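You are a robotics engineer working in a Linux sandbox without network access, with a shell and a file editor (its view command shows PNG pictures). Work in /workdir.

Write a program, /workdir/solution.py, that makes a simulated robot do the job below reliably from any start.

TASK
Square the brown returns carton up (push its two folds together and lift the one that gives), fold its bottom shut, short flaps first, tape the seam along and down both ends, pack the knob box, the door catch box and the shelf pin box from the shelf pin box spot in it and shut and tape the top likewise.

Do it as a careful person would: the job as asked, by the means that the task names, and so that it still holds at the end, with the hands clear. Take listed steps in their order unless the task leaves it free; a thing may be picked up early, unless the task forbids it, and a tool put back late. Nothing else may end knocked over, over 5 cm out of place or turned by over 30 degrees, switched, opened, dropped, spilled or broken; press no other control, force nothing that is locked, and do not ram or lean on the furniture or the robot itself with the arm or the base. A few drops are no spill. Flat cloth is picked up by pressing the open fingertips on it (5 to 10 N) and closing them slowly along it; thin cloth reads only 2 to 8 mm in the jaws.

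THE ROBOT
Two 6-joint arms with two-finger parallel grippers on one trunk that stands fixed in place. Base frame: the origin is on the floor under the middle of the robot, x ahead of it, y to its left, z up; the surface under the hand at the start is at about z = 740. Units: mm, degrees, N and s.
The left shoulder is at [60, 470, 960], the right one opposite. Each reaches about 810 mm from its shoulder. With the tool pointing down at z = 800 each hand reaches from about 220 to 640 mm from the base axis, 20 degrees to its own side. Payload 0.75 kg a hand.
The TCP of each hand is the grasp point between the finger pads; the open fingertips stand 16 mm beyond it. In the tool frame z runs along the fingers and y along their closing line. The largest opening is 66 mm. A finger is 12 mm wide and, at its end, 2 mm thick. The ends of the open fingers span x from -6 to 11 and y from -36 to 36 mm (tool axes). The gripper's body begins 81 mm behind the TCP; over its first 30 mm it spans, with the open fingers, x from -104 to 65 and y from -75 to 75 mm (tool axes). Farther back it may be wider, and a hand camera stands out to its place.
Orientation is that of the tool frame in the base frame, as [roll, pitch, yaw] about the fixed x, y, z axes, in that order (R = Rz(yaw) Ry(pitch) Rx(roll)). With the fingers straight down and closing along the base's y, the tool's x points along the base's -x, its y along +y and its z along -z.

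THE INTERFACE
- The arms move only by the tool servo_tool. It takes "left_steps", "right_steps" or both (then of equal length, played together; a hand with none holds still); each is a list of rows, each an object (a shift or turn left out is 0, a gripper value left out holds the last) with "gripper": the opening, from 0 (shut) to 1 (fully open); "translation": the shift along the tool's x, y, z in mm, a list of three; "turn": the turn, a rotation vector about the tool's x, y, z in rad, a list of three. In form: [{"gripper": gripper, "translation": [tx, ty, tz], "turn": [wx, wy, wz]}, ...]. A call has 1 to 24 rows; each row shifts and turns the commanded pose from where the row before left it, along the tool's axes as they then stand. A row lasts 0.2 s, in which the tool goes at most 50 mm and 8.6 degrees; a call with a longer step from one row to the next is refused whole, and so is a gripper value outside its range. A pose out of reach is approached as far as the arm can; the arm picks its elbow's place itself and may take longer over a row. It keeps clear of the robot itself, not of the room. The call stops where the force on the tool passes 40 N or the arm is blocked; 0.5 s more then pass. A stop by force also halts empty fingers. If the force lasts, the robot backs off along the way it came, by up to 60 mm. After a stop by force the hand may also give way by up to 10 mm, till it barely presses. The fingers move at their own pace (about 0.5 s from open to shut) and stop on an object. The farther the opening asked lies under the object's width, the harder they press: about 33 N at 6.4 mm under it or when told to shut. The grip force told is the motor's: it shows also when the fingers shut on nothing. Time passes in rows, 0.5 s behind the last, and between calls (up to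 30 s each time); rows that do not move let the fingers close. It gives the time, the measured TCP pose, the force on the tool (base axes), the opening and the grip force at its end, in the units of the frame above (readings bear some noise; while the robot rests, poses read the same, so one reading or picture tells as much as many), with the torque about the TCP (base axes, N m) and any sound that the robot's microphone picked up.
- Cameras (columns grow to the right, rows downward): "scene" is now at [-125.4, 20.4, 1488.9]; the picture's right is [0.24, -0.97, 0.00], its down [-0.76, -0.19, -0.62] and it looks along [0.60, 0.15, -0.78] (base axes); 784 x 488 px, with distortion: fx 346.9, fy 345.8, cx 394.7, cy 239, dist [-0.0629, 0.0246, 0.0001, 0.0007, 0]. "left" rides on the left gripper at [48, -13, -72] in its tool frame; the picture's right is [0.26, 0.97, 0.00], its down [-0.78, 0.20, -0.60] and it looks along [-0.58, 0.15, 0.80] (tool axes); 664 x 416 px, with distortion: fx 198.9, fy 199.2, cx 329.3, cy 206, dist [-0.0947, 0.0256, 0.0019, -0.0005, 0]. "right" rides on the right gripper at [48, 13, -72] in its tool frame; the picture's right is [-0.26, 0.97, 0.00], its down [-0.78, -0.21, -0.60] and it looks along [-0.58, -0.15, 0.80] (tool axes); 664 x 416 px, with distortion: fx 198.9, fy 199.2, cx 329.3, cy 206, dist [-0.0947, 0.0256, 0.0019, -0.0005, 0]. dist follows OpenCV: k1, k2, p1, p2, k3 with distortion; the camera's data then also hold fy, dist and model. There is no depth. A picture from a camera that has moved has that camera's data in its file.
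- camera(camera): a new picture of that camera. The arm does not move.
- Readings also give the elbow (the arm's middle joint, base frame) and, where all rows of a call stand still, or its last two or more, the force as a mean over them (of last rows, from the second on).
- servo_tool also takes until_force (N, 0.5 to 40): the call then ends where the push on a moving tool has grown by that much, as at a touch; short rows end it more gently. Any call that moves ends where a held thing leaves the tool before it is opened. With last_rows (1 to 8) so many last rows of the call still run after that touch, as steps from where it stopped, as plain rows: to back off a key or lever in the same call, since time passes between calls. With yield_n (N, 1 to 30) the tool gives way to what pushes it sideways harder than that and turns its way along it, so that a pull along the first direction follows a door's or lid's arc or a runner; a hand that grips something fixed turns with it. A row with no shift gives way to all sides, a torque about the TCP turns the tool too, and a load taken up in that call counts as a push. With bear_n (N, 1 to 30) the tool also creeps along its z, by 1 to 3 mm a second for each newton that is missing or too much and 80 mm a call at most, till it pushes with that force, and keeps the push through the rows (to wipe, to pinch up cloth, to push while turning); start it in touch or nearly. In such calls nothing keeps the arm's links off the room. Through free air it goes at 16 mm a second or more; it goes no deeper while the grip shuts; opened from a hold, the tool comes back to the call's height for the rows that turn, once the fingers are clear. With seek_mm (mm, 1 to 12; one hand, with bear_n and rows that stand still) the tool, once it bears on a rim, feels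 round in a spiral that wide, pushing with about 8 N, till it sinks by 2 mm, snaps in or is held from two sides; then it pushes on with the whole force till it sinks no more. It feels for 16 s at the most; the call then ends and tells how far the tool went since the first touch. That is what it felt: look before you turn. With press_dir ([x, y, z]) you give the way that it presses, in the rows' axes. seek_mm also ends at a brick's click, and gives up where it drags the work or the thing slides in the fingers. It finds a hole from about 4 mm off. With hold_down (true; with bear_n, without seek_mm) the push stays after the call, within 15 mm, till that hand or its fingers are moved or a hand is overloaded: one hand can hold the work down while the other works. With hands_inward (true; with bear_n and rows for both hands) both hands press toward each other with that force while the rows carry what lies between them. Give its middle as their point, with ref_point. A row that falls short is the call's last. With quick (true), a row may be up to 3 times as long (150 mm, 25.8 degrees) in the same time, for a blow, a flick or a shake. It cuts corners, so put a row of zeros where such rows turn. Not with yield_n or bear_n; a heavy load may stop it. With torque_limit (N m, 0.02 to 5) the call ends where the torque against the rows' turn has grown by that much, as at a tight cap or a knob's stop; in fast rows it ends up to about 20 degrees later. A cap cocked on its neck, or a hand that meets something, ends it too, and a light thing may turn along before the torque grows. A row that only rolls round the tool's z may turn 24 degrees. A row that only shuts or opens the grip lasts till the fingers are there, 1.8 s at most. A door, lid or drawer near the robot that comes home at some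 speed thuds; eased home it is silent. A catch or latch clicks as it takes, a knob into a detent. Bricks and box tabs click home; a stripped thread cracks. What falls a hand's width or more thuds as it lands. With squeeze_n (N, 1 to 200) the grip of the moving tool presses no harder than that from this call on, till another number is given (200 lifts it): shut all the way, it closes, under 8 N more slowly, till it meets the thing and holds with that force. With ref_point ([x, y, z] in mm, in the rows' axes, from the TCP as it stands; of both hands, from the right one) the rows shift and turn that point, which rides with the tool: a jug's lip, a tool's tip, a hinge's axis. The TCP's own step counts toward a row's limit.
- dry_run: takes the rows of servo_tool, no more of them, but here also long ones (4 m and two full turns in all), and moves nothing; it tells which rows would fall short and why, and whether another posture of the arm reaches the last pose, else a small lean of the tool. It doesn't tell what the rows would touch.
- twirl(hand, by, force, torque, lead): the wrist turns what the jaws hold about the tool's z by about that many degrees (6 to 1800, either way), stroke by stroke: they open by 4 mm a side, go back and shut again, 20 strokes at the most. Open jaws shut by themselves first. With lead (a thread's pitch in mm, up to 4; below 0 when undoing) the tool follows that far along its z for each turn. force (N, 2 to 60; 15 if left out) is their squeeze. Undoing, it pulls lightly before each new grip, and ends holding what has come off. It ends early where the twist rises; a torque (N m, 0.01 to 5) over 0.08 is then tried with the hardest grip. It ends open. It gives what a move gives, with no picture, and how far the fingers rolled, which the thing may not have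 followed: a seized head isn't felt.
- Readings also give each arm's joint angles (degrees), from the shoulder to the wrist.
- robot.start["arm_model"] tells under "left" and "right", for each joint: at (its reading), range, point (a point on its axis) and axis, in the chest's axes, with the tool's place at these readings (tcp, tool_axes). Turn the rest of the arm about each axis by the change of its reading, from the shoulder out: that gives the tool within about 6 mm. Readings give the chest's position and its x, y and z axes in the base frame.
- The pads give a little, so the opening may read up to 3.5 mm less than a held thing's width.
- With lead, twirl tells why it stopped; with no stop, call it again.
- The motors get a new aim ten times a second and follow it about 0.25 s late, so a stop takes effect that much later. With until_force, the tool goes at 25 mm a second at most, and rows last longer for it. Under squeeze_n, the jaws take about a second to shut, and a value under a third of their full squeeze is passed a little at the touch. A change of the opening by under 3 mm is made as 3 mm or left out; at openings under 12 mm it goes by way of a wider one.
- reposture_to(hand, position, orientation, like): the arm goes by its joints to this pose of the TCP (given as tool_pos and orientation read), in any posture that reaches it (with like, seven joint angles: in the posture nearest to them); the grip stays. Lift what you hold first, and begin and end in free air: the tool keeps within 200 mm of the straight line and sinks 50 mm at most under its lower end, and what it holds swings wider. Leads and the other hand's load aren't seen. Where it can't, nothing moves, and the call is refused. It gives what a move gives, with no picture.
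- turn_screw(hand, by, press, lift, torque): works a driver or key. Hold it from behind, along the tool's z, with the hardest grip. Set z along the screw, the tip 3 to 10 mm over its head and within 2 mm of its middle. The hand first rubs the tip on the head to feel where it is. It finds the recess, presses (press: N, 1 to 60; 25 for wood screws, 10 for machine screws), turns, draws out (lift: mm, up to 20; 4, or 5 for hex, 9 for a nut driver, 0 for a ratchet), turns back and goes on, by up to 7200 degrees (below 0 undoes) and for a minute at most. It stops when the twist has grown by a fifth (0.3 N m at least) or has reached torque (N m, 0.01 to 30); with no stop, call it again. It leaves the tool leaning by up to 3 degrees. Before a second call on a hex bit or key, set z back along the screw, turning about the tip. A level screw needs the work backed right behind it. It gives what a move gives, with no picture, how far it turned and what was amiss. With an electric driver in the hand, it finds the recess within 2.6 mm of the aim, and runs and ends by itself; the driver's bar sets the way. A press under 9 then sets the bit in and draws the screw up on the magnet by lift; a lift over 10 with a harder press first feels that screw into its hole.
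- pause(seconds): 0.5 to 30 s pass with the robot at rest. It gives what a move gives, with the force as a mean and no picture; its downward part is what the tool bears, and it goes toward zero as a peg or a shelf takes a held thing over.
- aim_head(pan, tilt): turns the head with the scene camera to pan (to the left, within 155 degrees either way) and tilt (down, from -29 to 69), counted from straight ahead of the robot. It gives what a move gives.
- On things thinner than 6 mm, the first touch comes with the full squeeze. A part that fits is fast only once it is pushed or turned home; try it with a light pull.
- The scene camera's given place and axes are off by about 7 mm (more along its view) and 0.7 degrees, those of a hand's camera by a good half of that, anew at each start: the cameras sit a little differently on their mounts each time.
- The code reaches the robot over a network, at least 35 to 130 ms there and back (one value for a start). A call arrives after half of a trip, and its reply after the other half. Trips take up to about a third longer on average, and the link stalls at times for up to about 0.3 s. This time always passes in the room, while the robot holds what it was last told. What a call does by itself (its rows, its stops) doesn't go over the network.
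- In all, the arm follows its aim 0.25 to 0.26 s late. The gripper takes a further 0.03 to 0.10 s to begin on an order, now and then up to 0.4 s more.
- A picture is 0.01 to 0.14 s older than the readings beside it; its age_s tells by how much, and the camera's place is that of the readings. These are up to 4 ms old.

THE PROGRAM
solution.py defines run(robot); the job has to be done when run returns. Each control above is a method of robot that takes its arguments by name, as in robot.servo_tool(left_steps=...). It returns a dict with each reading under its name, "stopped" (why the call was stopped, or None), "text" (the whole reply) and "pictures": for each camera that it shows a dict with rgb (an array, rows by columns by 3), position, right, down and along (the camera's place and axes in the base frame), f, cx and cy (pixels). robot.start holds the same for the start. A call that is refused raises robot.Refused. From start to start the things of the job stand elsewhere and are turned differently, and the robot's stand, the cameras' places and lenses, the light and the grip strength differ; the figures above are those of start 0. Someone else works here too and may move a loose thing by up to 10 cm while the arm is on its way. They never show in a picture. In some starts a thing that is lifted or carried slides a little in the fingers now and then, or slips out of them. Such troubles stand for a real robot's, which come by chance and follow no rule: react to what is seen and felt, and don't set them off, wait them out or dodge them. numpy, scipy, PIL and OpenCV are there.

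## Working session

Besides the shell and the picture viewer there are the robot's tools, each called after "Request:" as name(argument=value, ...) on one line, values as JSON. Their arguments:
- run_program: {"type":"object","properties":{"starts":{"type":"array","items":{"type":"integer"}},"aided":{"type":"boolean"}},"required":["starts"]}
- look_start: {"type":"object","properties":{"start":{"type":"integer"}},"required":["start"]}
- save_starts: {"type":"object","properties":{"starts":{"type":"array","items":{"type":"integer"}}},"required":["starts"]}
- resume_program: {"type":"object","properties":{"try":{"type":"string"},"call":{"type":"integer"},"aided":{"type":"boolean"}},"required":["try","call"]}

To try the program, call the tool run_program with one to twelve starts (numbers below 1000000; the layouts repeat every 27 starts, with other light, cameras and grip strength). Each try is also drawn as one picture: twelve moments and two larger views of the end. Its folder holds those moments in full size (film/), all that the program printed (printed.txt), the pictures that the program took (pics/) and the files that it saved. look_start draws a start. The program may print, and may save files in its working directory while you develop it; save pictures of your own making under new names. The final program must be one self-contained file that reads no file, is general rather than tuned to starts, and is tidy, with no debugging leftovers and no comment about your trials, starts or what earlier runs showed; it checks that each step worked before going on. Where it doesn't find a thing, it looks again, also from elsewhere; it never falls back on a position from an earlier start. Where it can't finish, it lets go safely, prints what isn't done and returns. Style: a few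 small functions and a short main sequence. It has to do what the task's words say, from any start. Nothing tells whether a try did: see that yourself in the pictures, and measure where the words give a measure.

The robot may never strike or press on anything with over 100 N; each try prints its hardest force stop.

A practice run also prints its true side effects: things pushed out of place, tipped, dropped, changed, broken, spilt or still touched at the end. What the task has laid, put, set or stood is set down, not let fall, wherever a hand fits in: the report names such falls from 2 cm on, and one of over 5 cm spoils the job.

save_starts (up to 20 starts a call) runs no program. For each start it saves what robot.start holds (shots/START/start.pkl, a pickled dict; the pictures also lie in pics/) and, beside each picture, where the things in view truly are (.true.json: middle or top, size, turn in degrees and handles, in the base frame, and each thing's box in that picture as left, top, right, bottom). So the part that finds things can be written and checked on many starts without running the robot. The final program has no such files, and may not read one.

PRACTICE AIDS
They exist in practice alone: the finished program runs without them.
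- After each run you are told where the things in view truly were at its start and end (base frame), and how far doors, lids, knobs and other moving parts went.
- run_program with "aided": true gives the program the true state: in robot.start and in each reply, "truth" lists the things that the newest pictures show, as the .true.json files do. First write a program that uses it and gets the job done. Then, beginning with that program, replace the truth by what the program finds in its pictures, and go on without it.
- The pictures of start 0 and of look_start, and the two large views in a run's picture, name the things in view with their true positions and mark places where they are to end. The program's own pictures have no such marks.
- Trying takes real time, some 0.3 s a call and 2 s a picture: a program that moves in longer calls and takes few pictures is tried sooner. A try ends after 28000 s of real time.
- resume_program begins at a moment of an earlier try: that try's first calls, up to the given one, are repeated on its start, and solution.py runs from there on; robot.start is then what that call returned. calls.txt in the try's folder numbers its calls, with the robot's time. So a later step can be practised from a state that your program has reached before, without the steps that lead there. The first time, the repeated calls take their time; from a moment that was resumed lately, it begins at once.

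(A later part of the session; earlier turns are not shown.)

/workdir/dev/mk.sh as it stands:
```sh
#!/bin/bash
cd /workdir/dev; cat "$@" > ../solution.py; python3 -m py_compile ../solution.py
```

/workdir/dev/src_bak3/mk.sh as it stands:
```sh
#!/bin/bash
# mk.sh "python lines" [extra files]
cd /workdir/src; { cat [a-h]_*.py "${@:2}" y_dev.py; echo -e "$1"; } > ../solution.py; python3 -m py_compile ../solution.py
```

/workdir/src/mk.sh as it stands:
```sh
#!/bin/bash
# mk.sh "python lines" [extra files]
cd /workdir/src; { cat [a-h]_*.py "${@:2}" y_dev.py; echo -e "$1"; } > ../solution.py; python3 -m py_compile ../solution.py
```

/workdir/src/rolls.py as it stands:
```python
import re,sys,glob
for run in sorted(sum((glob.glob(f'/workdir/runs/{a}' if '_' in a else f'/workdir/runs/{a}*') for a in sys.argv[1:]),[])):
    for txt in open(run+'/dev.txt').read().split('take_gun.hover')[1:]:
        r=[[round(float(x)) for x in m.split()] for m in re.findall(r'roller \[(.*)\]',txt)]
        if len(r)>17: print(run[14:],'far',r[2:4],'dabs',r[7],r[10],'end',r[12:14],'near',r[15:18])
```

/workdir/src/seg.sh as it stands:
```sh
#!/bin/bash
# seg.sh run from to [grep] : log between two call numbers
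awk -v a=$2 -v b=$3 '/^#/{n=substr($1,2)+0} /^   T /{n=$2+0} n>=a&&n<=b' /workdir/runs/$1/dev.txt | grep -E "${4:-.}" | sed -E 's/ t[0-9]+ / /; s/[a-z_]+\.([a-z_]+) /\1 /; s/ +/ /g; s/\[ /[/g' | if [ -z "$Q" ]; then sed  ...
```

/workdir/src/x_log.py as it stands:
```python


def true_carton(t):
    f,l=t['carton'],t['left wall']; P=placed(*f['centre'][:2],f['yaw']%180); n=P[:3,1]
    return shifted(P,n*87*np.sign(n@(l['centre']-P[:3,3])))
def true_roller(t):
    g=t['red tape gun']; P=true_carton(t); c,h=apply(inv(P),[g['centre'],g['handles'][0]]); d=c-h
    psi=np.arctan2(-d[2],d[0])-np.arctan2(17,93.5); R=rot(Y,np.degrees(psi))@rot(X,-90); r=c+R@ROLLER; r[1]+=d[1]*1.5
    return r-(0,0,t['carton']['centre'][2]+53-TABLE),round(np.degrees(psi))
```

View /workdir/pics/m.png

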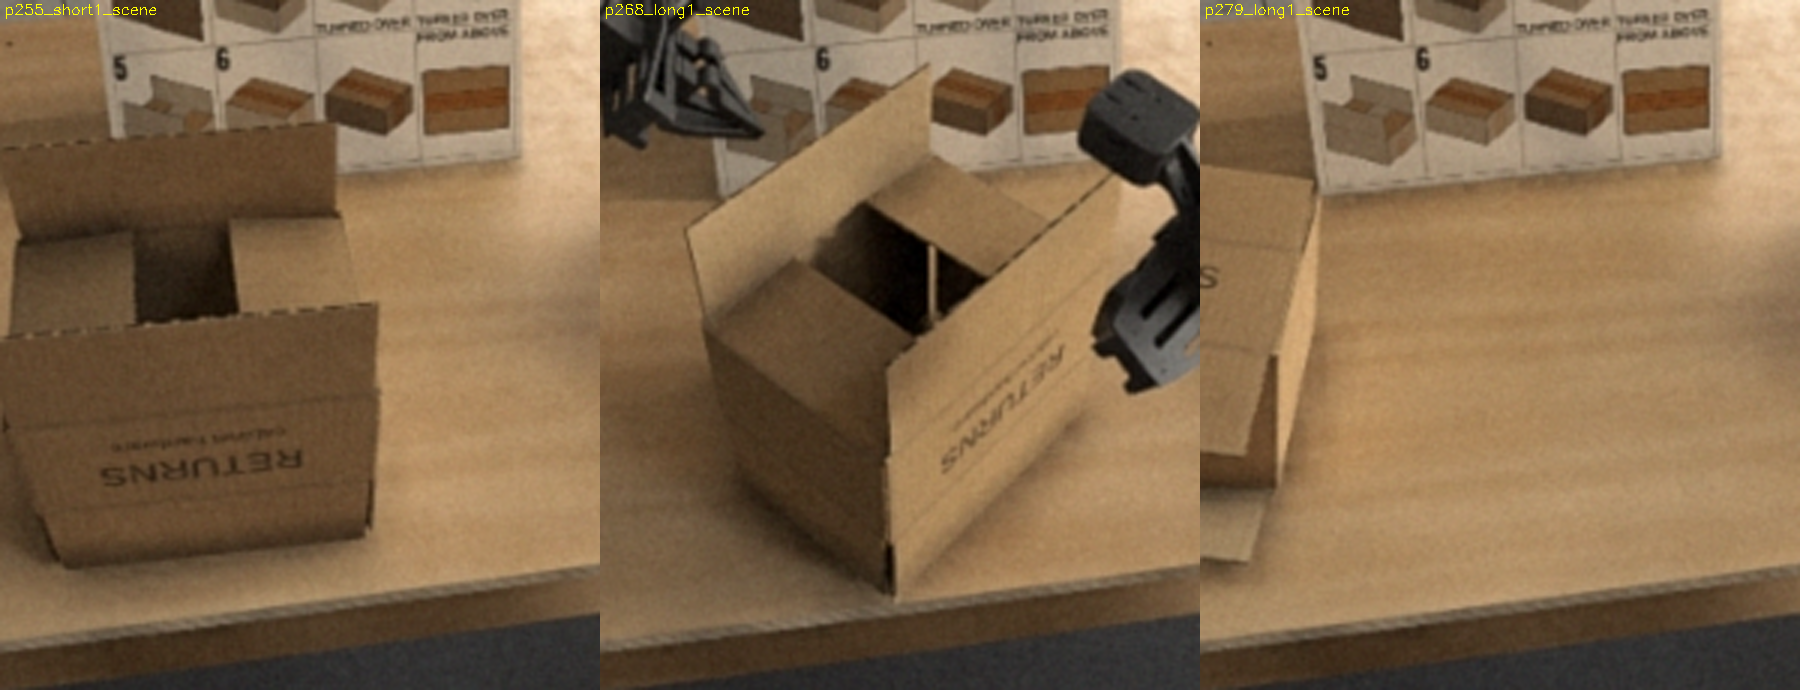

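```bash
cd /workdir/src; python3 rolls.py 057 | tr -d ',' | cut -c5-; ./seg.sh 057_start16 117 146 '^#| T |buckled' | cut -c1-80 | paste - - | head -32; ./mk.sh "FILM={'bend_flaps':3,'cams':('scene','right')}; LIMIT=1; RESUME=('057_start16','long1'); STOP='tape1'" x_log.py
```

```text
start14 far [[-139 3 -49] [-139 4 -17]] dabs [-112 2 12] [-100 4 12] end [[100 2 12] [108 2 12]] near [[135 7 6] [140 2 -5] [134 -2 -30]]
start14 far [[-139 4 -51] [-139 0 -32]] dabs [-107 -2 12] [-94 -1 12] end [[106 1 12] [118 1 11]] near [[139 5 -4] [153 8 -11] [133 7 -19]]
start17 far [[-140 8 -52] [-140 4 -21]] dabs [-114 -2 12] [-104 -2 12] end [[100 -6 12] [112 -3 12]] near [[138 0 6] [136 9 -10] [134 7 -34]]
start17 far [[-139 3 -52] [-140 6 -33]] dabs [-110 -2 12] [-98 0 12] end [[108 0 12] [120 0 11]] near [[145 4 4] [147 1 -10] [134 1 -25]]
start18 far [[-140 4 -52] [-141 4 -31]] dabs [-117 2 12] [-103 0 12] end [[95 1 12] [108 -1 12]] near [[136 4 5] [139 0 -5] [132 -3 -38]]
start18 far [[-139 1 -56] [-140 -4 -43]] dabs [-110 -6 12] [-100 -6 12] end [[102 1 12] [116 3 12]] near [[143 7 6] [144 6 -7] [132 7 -32]]
start18 far [[-138 2 -58] [-139 1 -41]] dabs [-113 -1 12] [-98 -1 12] end [[105 1 12] [117 2 12]] near [[144 3 6] [144 4 -5] [134 5 -34]]
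start19 far [[-138 4 -53] [-138 1 -15]] dabs [-115 2 12] [-102 3 12] end [[99 3 12] [109 2 12]] near [[136 5 4] [142 3 -4] [134 0 -34]]
start19 far [[-139 4 -56] [-139 3 -37]] dabs [-110 -1 12] [-99 2 12] end [[110 0 12] [131 7 0]] near [[148 2 7] [149 5 -6] [135 5 -25]]
start20 far [[-140 -4 -54] [-140 -4 -23]] dabs [-116 -3 12] [-105 -2 12] end [[101 -3 12] [112 -1 11]] near [[140 1 5] [141 5 -7] [133 8 -29]]
start20 far [[-140 -5 -53] [-139 -6 -28]] dabs [-112 -1 12] [-100 -2 12] end [[107 -1 12] [128 4 5]] near [[142 3 6] [142 2 -6] [133 4 -29]]
#117 rest l p[373 469 1076] e[2 -1 3] a1 F[1 0 -5] g0.0 L3.3	#117 rest r p[342 -601 1077] e[0 1 4] a1 F[7 -2 3] g0.0 L3.2
 T 118 car[409,88,742]-94/0	#119 hover l p[413 237 836] e[0 0 0] a0 F[3 0 4] g0.0 L6.9
#119 hover r p[384 -206 836] e[-2 0 0] a0 F[2 0 4] g24.1 L6.7	 T 120 th2 bb=0 fb=0 lb=0 bt=0 ft=0 lt=0
#121 come_down l p[409 236 759] e[-5 -1 -3] a1 F[-6 3 4] g0.0 L7.3	#121 come_down r p[384 -206 776] e[-3 0 -2] a0 F[2 1 3] g24.1 L7.0
#122 square_up l p[413 220 756] e[0 -2 -2] a0 F[-7 4 4] g0.0 L7.4	#122 square_up r p[387 -192 769] e[0 0 -1] a0 F[-7 -6 2] g24.1 L7.2
#123 stay l p[412 213 758] e[0 -8 1] a0 F[-7 4 3] g0.0 L7.5	#123 stay r p[387 -185 772] e[-1 7 1] a0 F[-6 -4 3] g24.1 L7.3
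#124 start_folds l p[413 212 759] e[0 -11 1] a1 F[3 -2 0] g0.0 L7.5	#124 start_folds r p[386 -181 803] e[-1 8 3] a1 F[-1 0 -5] g24.1 L7.1
#125 stay l p[411 209 759] e[-2 -13 2] a1 F[0 0 1] g0.0 L7.5	#125 stay r p[384 -176 805] e[-3 13 5] a1 F[-1 -1 -5] g24.1 L7.1
 T 126 car[408,77,744]-93/1	 fit has_buckled [404 78 740] 86.7 [2] d16/3 s425 q0.99
#127 stay l p[407 205 760] e[-6 -18 3] a2 F[-2 2 0] g0.0 L7.5	#127 stay r p[381 -169 808] e[-6 20 8] a2 F[2 1 -4] g24.1 L7.2
 T 128 car[406,73,744]-92/1	 fit has_buckled [401 78 740] 87.6 [1] d16/1 s390 q0.96
#129 stay l p[403 197 761] e[-10 -26 4] a3 F[-1 1 0] g0.0 L7.5	#129 stay r p[378 -163 809] e[-10 25 9] a3 F[-1 -1 -5] g24.1 L7.2
 T 130 car[404,66,742]-92/0 fb=-0	 fit has_buckled [393 78 740] 82.5 [13] d18/5 s180 q0.71
#131 open_sleeve l p[407 203 760] e[-5 -14 3] a1 F[-6 3 2] g0.0 L7.5	#131 open_sleeve r p[383 -175 824] e[-5 12 2] a1 F[-2 -1 -6] g24.1 L7.0
#132 open_sleeve l p[410 202 761] e[-2 -10 4] a1 F[-5 2 3] g0.0 L7.5	#132 open_sleeve r p[386 -174 850] e[-2 7 2] a1 F[-2 -1 -5] g24.1 L7.0
#133 open_sleeve l p[410 193 759] e[-1 -6 3] a1 F[-6 4 4] g0.0 L7.6	#133 open_sleeve r p[387 -162 884] e[-2 5 0] a0 F[-1 -1 -6] g24.1 L7.0
#134 open_sleeve l p[411 177 760] e[1 -6 4] a1 F[-7 4 5] g0.0 L7.7	#134 open_sleeve r p[388 -146 911] e[-2 3 0] a0 F[0 -2 -5] g24.1 L7.1
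#135 open_sleeve l p[409 158 759] e[0 -6 4] a1 F[-6 5 6] g0.0 L7.8	#135 open_sleeve r p[390 -126 925] e[-1 2 -3] a0 F[-7 -7 -1] g24.1 L7.4
#136 open_sleeve l p[408 137 759] e[1 -5 5] a1 F[-7 5 5] g0.0 L8.0	#136 open_sleeve r p[390 -103 931] e[-3 3 -2] a0 F[-8 -8 -2] g24.1 L7.7
#137 lead r p[390 -105 922] e[-3 1 -12] a2 F[-3 -1 1] g24.1 L7.7	#138 nudge l p[407 167 772] e[-1 -1 -2] a1 F[6 -5 -6] g0.0 L7.6
#139 nudge l p[408 319 895] e[0 1 0] a1 F[-1 -1 -6] g0.0 L6.0	#140 lead r p[392 -81 914] e[-2 -5 -17] a2 F[-8 -7 0] g24.1 L8.2
#141 lead r p[396 -53 908] e[-1 -6 -16] a2 F[-8 -9 -2] g24.1 L8.6	#142 lead r p[398 -25 897] e[0 -4 -13] a2 F[-6 -8 0] g24.1 L9.1
#143 lead r p[400 0 885] e[1 -4 -9] a1 F[-9 -11 0] g24.1 L9.5	#144 lead r p[403 20 869] e[2 -2 -6] a1 F[-8 -11 2] g24.1 L9.9
#146 lead r p[399 -9 899] e[1 -1 -3] a0 F[8 11 -2] g24.1 L9.3	
```

Request:
resume_program(try="057_start16", call=255, aided=true)

```text
start 16: the program ran to its end; ended at 637 s after 43 calls; force stops 0; side effects: none; picture: runs/058_start16/film.png
truly, at the start (base frame, mm): knob box middle [342.0, 197.0, 759.0], turned 122.0 degrees; brown returns carton inside top [415.0, -55.0, 828.0], turned -90.0 degrees; door catch box middle [446.0, 149.0, 755.0], turned -100.0 degrees; shelf pin box middle [570.0, 170.0, 757.0], turned -81.0 degrees; brown returns carton front bottom flap middle [366.0, -55.0, 742.0], turned to 0.0 degrees (shut 90.0, open 0.0); brown returns carton left bottom flap middle [370.0, -20.0, 749.0], turned to 0.0 degrees (shut 90.0, open 0.0); brown returns carton back bottom flap middle [366.0, -225.0, 752.0], turned to 0.0 degrees (shut 90.0, open 0.0); brown returns carton left wall middle [460.0, -20.0, 749.0], turned to 2.0 degrees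 (shut 90.0, open 0.0); brown returns carton back wall middle [460.0, -225.0, 752.0], turned to 178.0 degrees (shut 90.0, open 0.0); brown returns carton left top flap middle [550.0, -20.0, 749.0], turned to 0.0 degrees (shut 90.0, open 0.0); brown returns carton front top flap middle [554.0, -55.0, 742.0], turned to 0.0 degrees (shut 90.0, open 0.0); brown returns carton back top flap middle [554.0, -225.0, 752.0], turned to 0.0 degrees (shut 90.0, open 0.0)
truly, at the end (base frame, mm): brown returns carton middle [337.0, -137.0, 876.0], turned -52.0 degrees; knob box middle [375.0, 353.0, 759.0], turned 90.0 degrees; brown returns carton inside top [406.0, -84.0, 921.0], turned -52.0 degrees; door catch box middle [547.0, 352.0, 755.0], turned -91.0 degrees; shelf pin box middle [461.0, 351.0, 757.0], turned -90.0 degrees; red tape gun middle [470.0, -500.0, 769.0], turned 10.0 degrees
truly, parts that move: brown returns carton front bottom flap turns from 90 (shut) to 0 (open) degrees: 0 at the start, 0 to 90.3 on the way, 53.1 at the end; brown returns carton left bottom flap turns from 90 (shut) to 0 (open) degrees: 0 at the start, 0 to 142.1 on the way, 87.6 at the end; brown returns carton back bottom flap turns from 90 (shut) to 0 (open) degrees: 0 at the start, 0 to 90.3 on the way, 53.2 at the end; brown returns carton left wall turns from 90 (shut) to 0 (open) degrees: 2 at the start, 2 to 135 on the way, 90 at the end; brown returns carton back wall turns from 90 (shut) to 0 (open) degrees: 178 at the start, 45 to 178 on the way, 90 at the end; brown returns carton left top flap turns from 90 (shut) to 0 (open) degrees: 0 at the start, 0 to 0 on the way, 0 at the end; brown returns carton front top flap turns from 90 (shut) to 0 (open) degrees: 0 at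 the start, -5.9 to 5.8 on the way, 1.6 at the end; brown returns carton back top flap turns from 90 (shut) to 0 (open) degrees: 0 at the start, -2.4 to 8 on the way, -0.6 at the end
```

```bash
cd /workdir/src; ls -la; wc -l [a-h]_*.py; cat a_core.py b_motion.py
```

```text
total 168
drwxr-xr-x 2 agent agent  4096 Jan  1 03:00 .
drwxr-xr-x 9 agent agent  4096 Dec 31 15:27 ..
-rw-r--r-- 1 agent agent  5921 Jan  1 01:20 a_core.py
-rw-r--r-- 1 agent agent  8610 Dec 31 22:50 b_motion.py
-rw-r--r-- 1 agent agent  1691 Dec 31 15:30 c_cam.py
-rw-r--r-- 1 agent agent  4123 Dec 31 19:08 d_survey.py
-rwxr-xr-x 1 agent agent  1879 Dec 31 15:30 dry.py
-rw-r--r-- 1 agent agent  8476 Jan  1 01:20 e_fit.py
-rw-r--r-- 1 agent agent   968 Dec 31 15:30 ed.py
-rw-r--r-- 1 agent agent  6038 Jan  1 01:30 f_find.py
-rw-r--r-- 1 agent agent   737 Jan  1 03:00 flaps.py
-rw-r--r-- 1 agent agent 17870 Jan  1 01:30 g_steps.py
-rw-r--r-- 1 agent agent  4264 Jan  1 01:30 h_main.py
-rwxr-xr-x 1 agent agent   248 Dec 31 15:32 last.sh
-rw-r--r-- 1 agent agent   785 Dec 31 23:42 lat.py
-rw-r--r-- 1 agent agent  3607 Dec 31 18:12 lib.py
-rwxr-xr-x 1 agent agent   173 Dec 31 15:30 mk.sh
-rwxr-xr-x 1 agent agent   124 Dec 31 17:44 py
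-rw-r--r-- 1 agent agent   407 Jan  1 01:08 rolls.py
-rwxr-xr-x 1 agent agent   343 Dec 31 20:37 seg.sh
-rwxr-xr-x 1 agent agent  1886 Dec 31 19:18 smoke.py
-rw-r--r-- 1 agent agent   478 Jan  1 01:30 t1.py
-rw-r--r-- 1 agent agent  2132 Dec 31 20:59 t_dry.py
-rw-r--r-- 1 agent agent  1192 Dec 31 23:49 tape.py
-rwxr-xr-x 1 agent agent   432 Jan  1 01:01 tr.sh
-rw-r--r-- 1 agent agent   481 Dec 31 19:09 x_log.py
-rw-r--r-- 1 agent agent  1493 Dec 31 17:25 x_truth.py
-rw-r--r-- 1 agent agent  5933 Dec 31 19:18 y_dev.py
-rw-r--r-- 1 agent agent   969 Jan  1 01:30 z1.py
  171 a_core.py
  177 b_motion.py
   39 c_cam.py
   79 d_survey.py
  158 e_fit.py
  130 f_find.py
  392 g_steps.py
  116 h_main.py
 1262 total
from collections import namedtuple
from contextlib import suppress
from itertools import combinations

import cv2
import numpy as np
from scipy.optimize import least_squares
from scipy.spatial.transform import Rotation

X, Y, Z = np.eye(3)
HANDS = ("left", "right")
CAMERAS = HANDS + ("scene",)
HEAD = {"pan": -8, "tilt": 50}
Sighting = namedtuple("Sighting", "shape place bends score support")


def vec(*values):
    return np.array(values, float)


def unit(v):
    return np.asarray(v, float) / np.linalg.norm(v)


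def turn(rotvec):
    return cv2.Rodrigues(np.asarray(rotvec, float))[0]


def rot(axis, degrees):
    return turn(unit(axis) * np.radians(degrees))


def rotvec(matrix):
    return Rotation.from_matrix(matrix).as_rotvec()


def pose(position=(0, 0, 0), axes=np.eye(3)):
    out = np.eye(4)
    out[:3, :3], out[:3, 3] = axes, position
    return out


def inv(T):
    return np.linalg.inv(T)


def apply(T, points):
    return np.asarray(points, float) @ T[:3, :3].T + T[:3, 3]


def axes(z, y):
    """Tool axes with the fingers along z and closing, as nearly as can be, along y."""
    z = unit(z)
    y = unit(y - np.dot(y, z) * z)
    return np.column_stack([np.cross(y, z), y, z])


def shifted(T, shift):
    return pose(T[:3, 3] + shift, T[:3, :3])


def raised(T, height):
    return shifted(T, max(height - T[2, 3], 0) * Z)


def between(A, B, share):
    spin = rotvec(A[:3, :3].T @ B[:3, :3])
    return pose(A[:3, 3] + share * (B[:3, 3] - A[:3, 3]), A[:3, :3] @ turn(share * spin))


def gap(A, B):
    """Distance (mm) and angle (degrees) between two poses."""
    return np.linalg.norm(A[:3, 3] - B[:3, 3]), np.degrees(np.linalg.norm(rotvec(A[:3, :3].T @ B[:3, :3])))


def is_near(A, B, distance, angle):
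    return np.all(np.less(gap(A, B), (distance, angle)))


def tip(point, R, aside=0):
    """The tool pose with axes R that puts the ends of the fingers at this point."""
    return pose(point - R @ vec(2, aside, 16), R)


def placed(x, y, yaw):
    return pose((x, y, TABLE), rot(Z, yaw))


DOWN = axes(-Z, Y)
TABLE = 740
BOXES = {"knob box": (85, 55, 38), "door catch box": (100, 45, 30), "shelf pin box": (70, 50, 34)}
BOX_WAYS = [(-30, 30), (-45, 15)]  # the sign tells which way the label faces, and whether the box is tipped
HUES = {"knob box": (135, 35), "door catch box": (19, 8), "shelf pin box": (222, 25), "tape gun": (0, 9)}
BOTTOM_UP, TOP_UP = 187, 104  # the height of the carton's upper rim over the table
TURNED_HEIGHTS = {0: 118, -90: 88, -180: 71, -270: 88}  # of its middle, by how far it is rolled from bottom up
HUB, ROLLER = vec(36, 8, 24.5), vec(141, -50, 0)
GUN_GRASP = tip(vec(-45, -17, -7), rot(Z, 180) @ DOWN)

# Where things are brought to be worked on, chosen by the arms' reach.
SLOTS = [placed(x, 355, 90) for x in (375, 460, 545)]
SQUARING_PLACE, TURNING_PLACE, TAPING_PLACE = placed(395, 100, 90), placed(400, 10, 90), placed(405, -78, 131)
# The boxes' places in the carton: in its middle, clear of the short flaps' swing.
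PACKING = dict(zip(BOXES, (pose((0, -37, 9), rot(X, -8)), pose((0, 37, 9), rot(X, 8)), pose((0, -27, 45), rot(Z, 90)))))

LINKS = (vec(0, 0, 0), vec(59.5, 0, 300), vec(0, 0, 200), vec(0, 0, 100), vec(0, 0, 104.7), vec(0, 0, 95))
LOW, HIGH = vec(-175, -104, 2, -175, -105, -175), vec(175, 70, 178, 175, 126, 175)
PLAY = vec(0.2, 1.05, 0.55, 0.2, 0.32, 0.26)  # degrees by which each joint trails its aim
SAG = vec(0, 2.4, 1.8, 5, 2.5, 0)  # degrees per metre of the hand's lever
GIVE = vec(0.38, 0.28, 0.18, 0.63, 0.3, 2.5)  # degrees per N m
FINGERTIPS = vec(0, 0, 12)
REST = {"left": vec(0, -22, 112, 0, 70, 0), "right": vec(-25, -22, 112, 0, 70, 0)}
OVER_CARTON, BEYOND_CARTON = vec(45, 26, 71, 12, 71, 118), vec(9, 39, 71, 60, 74, 124)
GUN_WAY = [vec(-25, 10, 90, 75, 70, 130), vec(-10, 0, 100, 60, 20, 120), vec(-10, -5, 100, 0, 20, 100)]
WRIST_BACK = vec(-10, -5, 100, 0, -20, 100)  # taping needs the wrist bent the other way


def side(hand):
    return 1 if hand == "left" else -1


def shoulder(hand):
    return vec(60, 470 * side(hand), 960)


def chain(hand, q):
    """The tool's pose, and a point on each joint's axis with that axis, at joint angles q."""
    roll = -side(hand) * Z
    p, R, points, dirs = shoulder(hand), np.eye(3), [], []
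    for angle, axis, link in zip(q, (roll, Y, Y, roll, Y, roll), LINKS):
        points.append(p)
        dirs.append(R @ axis)
        R = R @ rot(axis, angle)
        p = p + R @ link
    return pose(p, R), np.array(points), np.array(dirs)


def postures(hand, T):
    """Both sets of joint angles (wrist bent either way) that reach T; none if it is too far."""
    w = T[:3, 3] - 199.7 * T[:3, 2] - shoulder(hand)
    upper, crook = np.hypot(59.5, 300), np.arctan2(59.5, 300)
    c = (w @ w - upper ** 2 - 300 ** 2) / (600 * upper)
    if abs(c) > 1:
        return []
    bend, swing = np.arccos(c), np.arctan2(w[1], w[0])
    lift = np.arctan2(np.hypot(w[0], w[1]), w[2]) - np.arctan2(300 * np.sin(bend), upper + 300 * c) - crook
    M = (turn(swing * Z) @ turn((lift + bend + crook) * Y)).T @ T[:3, :3]
    k = -side(hand)
    return [np.degrees([k * swing, lift, bend + crook, k * np.arctan2(s * M[1, 2], s * M[0, 2]),
                        s * np.arccos(np.clip(M[2, 2], -1, 1)), k * np.arctan2(s * M[2, 1], -s * M[2, 0])])
            for s in (1, -1)]


def room(q):
    """Degrees left to the nearest joint limit."""
    return min((q - LOW).min(), (HIGH - q).min())


def levers(hand, q):
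    """The lever (m) that the hand's weight has about each joint."""
    _, points, dirs = chain(hand, q)
    return np.einsum("ij,ij->i", dirs, np.cross(points[5] - points, -Z)) / 1000


def read_pose(reply, hand):
    return pose(reply[hand + "_tool_pos"],
                Rotation.from_euler("xyz", reply[hand + "_orientation"], degrees=True).as_matrix())


def read_joints(reply, hand):
    return np.delete(np.array(reply[hand + "_joint angles"], float), 2)



class Trouble(Exception):
    """Something did not go as planned; the step may be tried again."""


def within_reach(hand, T):
    """T, leaned about the fingertips by a few degrees where the arm would otherwise be stretched straight."""
    wrist = apply(T, -199.7 * Z) - shoulder(hand)
    axis = np.cross(T[:3, 2], unit(wrist))
    lean = np.clip(np.degrees((np.linalg.norm(wrist) - 590) / 216 / np.linalg.norm(axis)), 0, 12)
    return tip(apply(T, (2, 0, 16)), rot(axis, lean) @ T[:3, :3])


def nearest_posture(hand, T, q):
    options = [p for p in postures(hand, T) if room(p) > 1 and np.abs(p - q).max() < 100]
    if not options:
        raise Trouble(f"the {hand} hand cannot reach {T[:3, 3].round()}")
    return min(options, key=lambda p: np.abs(p - q).sum())


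def posture(hand, T, bend=0):
    """The joint angles for T with the wrist bent the usual way (0) or the other (1)."""
    options = postures(hand, within_reach(hand, T))
    return nearest_posture(hand, within_reach(hand, T), options[bend] if options else 0)


class Arm:
    """Turns wanted joint angles into aims for the servo, allowing for the joints' offsets, sag, play and give."""

    def __init__(self, hand, reply):
        self.hand, self.offsets = hand, np.zeros(6)
        self.restart(reply)

    def restart(self, reply):
        self.q, self.lag = read_joints(reply, self.hand) + self.offsets, np.zeros(6)
        self.bearing = FINGERTIPS  # the point of the tool that pushes
        self.steer(self.q, np.zeros(3))

    def steer(self, q, push):
        T, points, dirs = chain(self.hand, q)
        give = GIVE * np.einsum("ij,ij->i", dirs, np.cross(apply(T, self.bearing) - points, push)) / 1000
        self.lag = np.clip(self.lag + (q - self.q) / 0.25, -1, 1)
        self.aim = chain(self.hand, q - self.offsets + PLAY * self.lag - SAG * levers(self.hand, q) + give)[0]
        self.q, self.wanted, self.push = q, T, push
        return self.aim


def leg(hand, q, goal, count):
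    """Joint angles on the way to a goal: in a straight line to a pose, joint by joint to joint angles."""
    if np.ndim(goal) == 1:
        return list(np.linspace(q, goal, count + 1)[1:])
    start, way = chain(hand, q)[0], [q]
    for share in np.linspace(0, 1, count + 1)[1:]:
        way.append(nearest_posture(hand, within_reach(hand, between(start, goal, share)), way[-1]))
    return way[1:]


def rows_needed(hand, q, goal, speed, spin):
    poses = [chain(hand, p)[0] for p in np.linspace(q, goal, 9)] if np.ndim(goal) == 1 else [chain(hand, q)[0], goal]
    steps = np.array([gap(a, b) for a, b in zip(poses, poses[1:])])
    return int(len(steps) * (steps / (0.2 * speed, 0.2 * spin)).max()) + 1


def servo_rows(aims):
    """Rows that lead the hands together through their lists of aims, none of them too long."""
    rows = {hand: [] for hand in aims}
    for pairs in zip(*(zip(way, way[1:]) for way in aims.values())):
        shares = np.linspace(0, 1, 2 + int(max(np.divide(gap(*pair), (49, 8.5)).max() for pair in pairs)))
        for hand, pair in zip(aims, pairs):
            for a, b in zip(shares, shares[1:]):
                step = inv(between(*pair, a)) @ between(*pair, b)
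                rows[hand].append({"translation": step[:3, 3].tolist(), "turn": rotvec(step[:3, :3]).tolist()})
    return rows


class Rig:
    """The robot, with what has been measured about its arms and cameras."""

    def __init__(self, robot):
        self.robot, self.reply = robot, robot.start
        self.arms = {hand: Arm(hand, robot.start) for hand in HANDS}
        self.mounts = {hand: inv(read_pose(robot.start, hand)) @ told_pose(robot.start["pictures"][hand])
                       for hand in HANDS}
        self.camera_errors = {camera: np.eye(4) for camera in CAMERAS}
        self.agreement = 0  # the share of the survey's rays that meet
        self.carton = None  # its latest sighting
        self.put_down = {}  # for each hand that carries something, how to be rid of it
        self.gun_home = None  # where the tape gun belongs, while it is away from there
        self.packed = []  # the boxes that have been let go in the carton

    def call(self, name, **arguments):
        try:
            reply = getattr(self.robot, name)(**arguments)
        except self.robot.Refused as refusal:
            raise Trouble(f"{name} was refused: {refusal}") from refusal
        if "left_tool_pos" in reply:
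            self.reply = reply
        return reply

    def at(self, hand):
        return chain(hand, read_joints(self.reply, hand) + self.arms[hand].offsets)[0]

    def width(self, hand):
        return self.reply[hand + "_grip_width"]

    def look(self, camera="scene"):
        pic = dict(self.call("camera", camera=camera)["pictures"][camera], camera=camera)
        pic["told"] = told_pose(pic)
        if camera in HANDS:
            pic["mount"] = self.mounts[camera]
            pic["joints"] = nearest_posture(camera, pic["told"] @ inv(pic["mount"]), self.arms[camera].q)
        pic["pose"] = true_pose(pic, self.arms[camera].offsets if camera in HANDS else 0, self.camera_errors[camera])
        return pic

    def look_from(self, hand, q):
        """Take a picture with a hand's camera at these joint angles, and come back to rest."""
        self.go({hand: q}, speed=215, spin=36, grip=1, settle=1)
        pic = self.look(hand)
        self.rest(hand)
        return pic

    def go(self, goals, speed=150, spin=30, grip=None, push=None, settle=0, **options):
        """Lead each hand through its goal or list of goals, while its push changes evenly to the one given."""
        goals = {hand: goal if isinstance(goal, list) else [goal] for hand, goal in goals.items()}
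        ways = {hand: [self.arms[hand].q] for hand in goals}
        for stage in zip(*goals.values()):
            count = max(rows_needed(hand, ways[hand][-1], goal, speed, spin) for hand, goal in zip(goals, stage))
            for hand, goal in zip(goals, stage):
                ways[hand] += leg(hand, ways[hand][-1], goal, count)
        aims = {}
        for hand, way in ways.items():
            arm = self.arms[hand]
            pushes = np.linspace(arm.push, (push or {}).get(hand, arm.push), len(way))
            aims[hand] = [arm.steer(q, force) for q, force in zip(way, pushes)] + settle * [arm.aim]
        rows = servo_rows(aims)
        for hand in rows if grip is not None else ():
            rows[hand][0]["gripper"] = grip[hand] if isinstance(grip, dict) else grip
        self.play(rows, options)
        for hand in goals:
            if not is_near(self.at(hand), self.arms[hand].wanted, 75, 20):
                raise Trouble(f"the {hand} hand has not followed")

    def play(self, rows, options):
        for first in range(0, max(map(len, rows.values())), 24):
            steps = {hand + "_steps": some[first:first + 24] for hand, some in rows.items()}
            stopped = self.call("servo_tool", **steps, **options)["stopped"]
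            if stopped:
                raise Trouble(stopped)

    def nudge(self, shifts, **how):
        """Shift the hands from where they are wanted now, and stop pushing."""
        self.go({hand: shifted(self.arms[hand].wanted, shift) for hand, shift in shifts.items()},
                push=dict.fromkeys(shifts, np.zeros(3)), **how)

    def stay(self, *hands, **how):
        """Change the grip or the push without moving."""
        self.go({hand: self.arms[hand].q for hand in hands}, **{"settle": 2, **how})

    def anchor(self, hand, q):
        """Send the arm to these joint angles outright, since servo rows only tell it by how much its aim changes."""
        aim = self.arms[hand].steer(q, self.arms[hand].push)
        self.call("reposture_to", hand=hand, position=aim[:3, 3].tolist(), like=np.insert(q, 2, 0).tolist(),
                  orientation=Rotation.from_matrix(aim[:3, :3]).as_euler("xyz", degrees=True).tolist())

    def hover(self, goals, height, grip=None):
        """Swing the hands to this height over their goals."""
        self.go({hand: posture(hand, raised(T, height)) for hand, T in goals.items()}, speed=215, spin=36, grip=grip,
                settle=1)

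    def rest(self, *hands, height=0):
        """Lift the hands to this height and swing them out of the head camera's view."""
        self.go({hand: [raised(self.arms[hand].wanted, height), REST[hand]] for hand in hands}, speed=215, spin=36,
                push=dict.fromkeys(hands, np.zeros(3)))
        for hand in hands:
            if not is_near(self.at(hand), self.arms[hand].wanted, 11, 3):
                self.anchor(hand, REST[hand])
```

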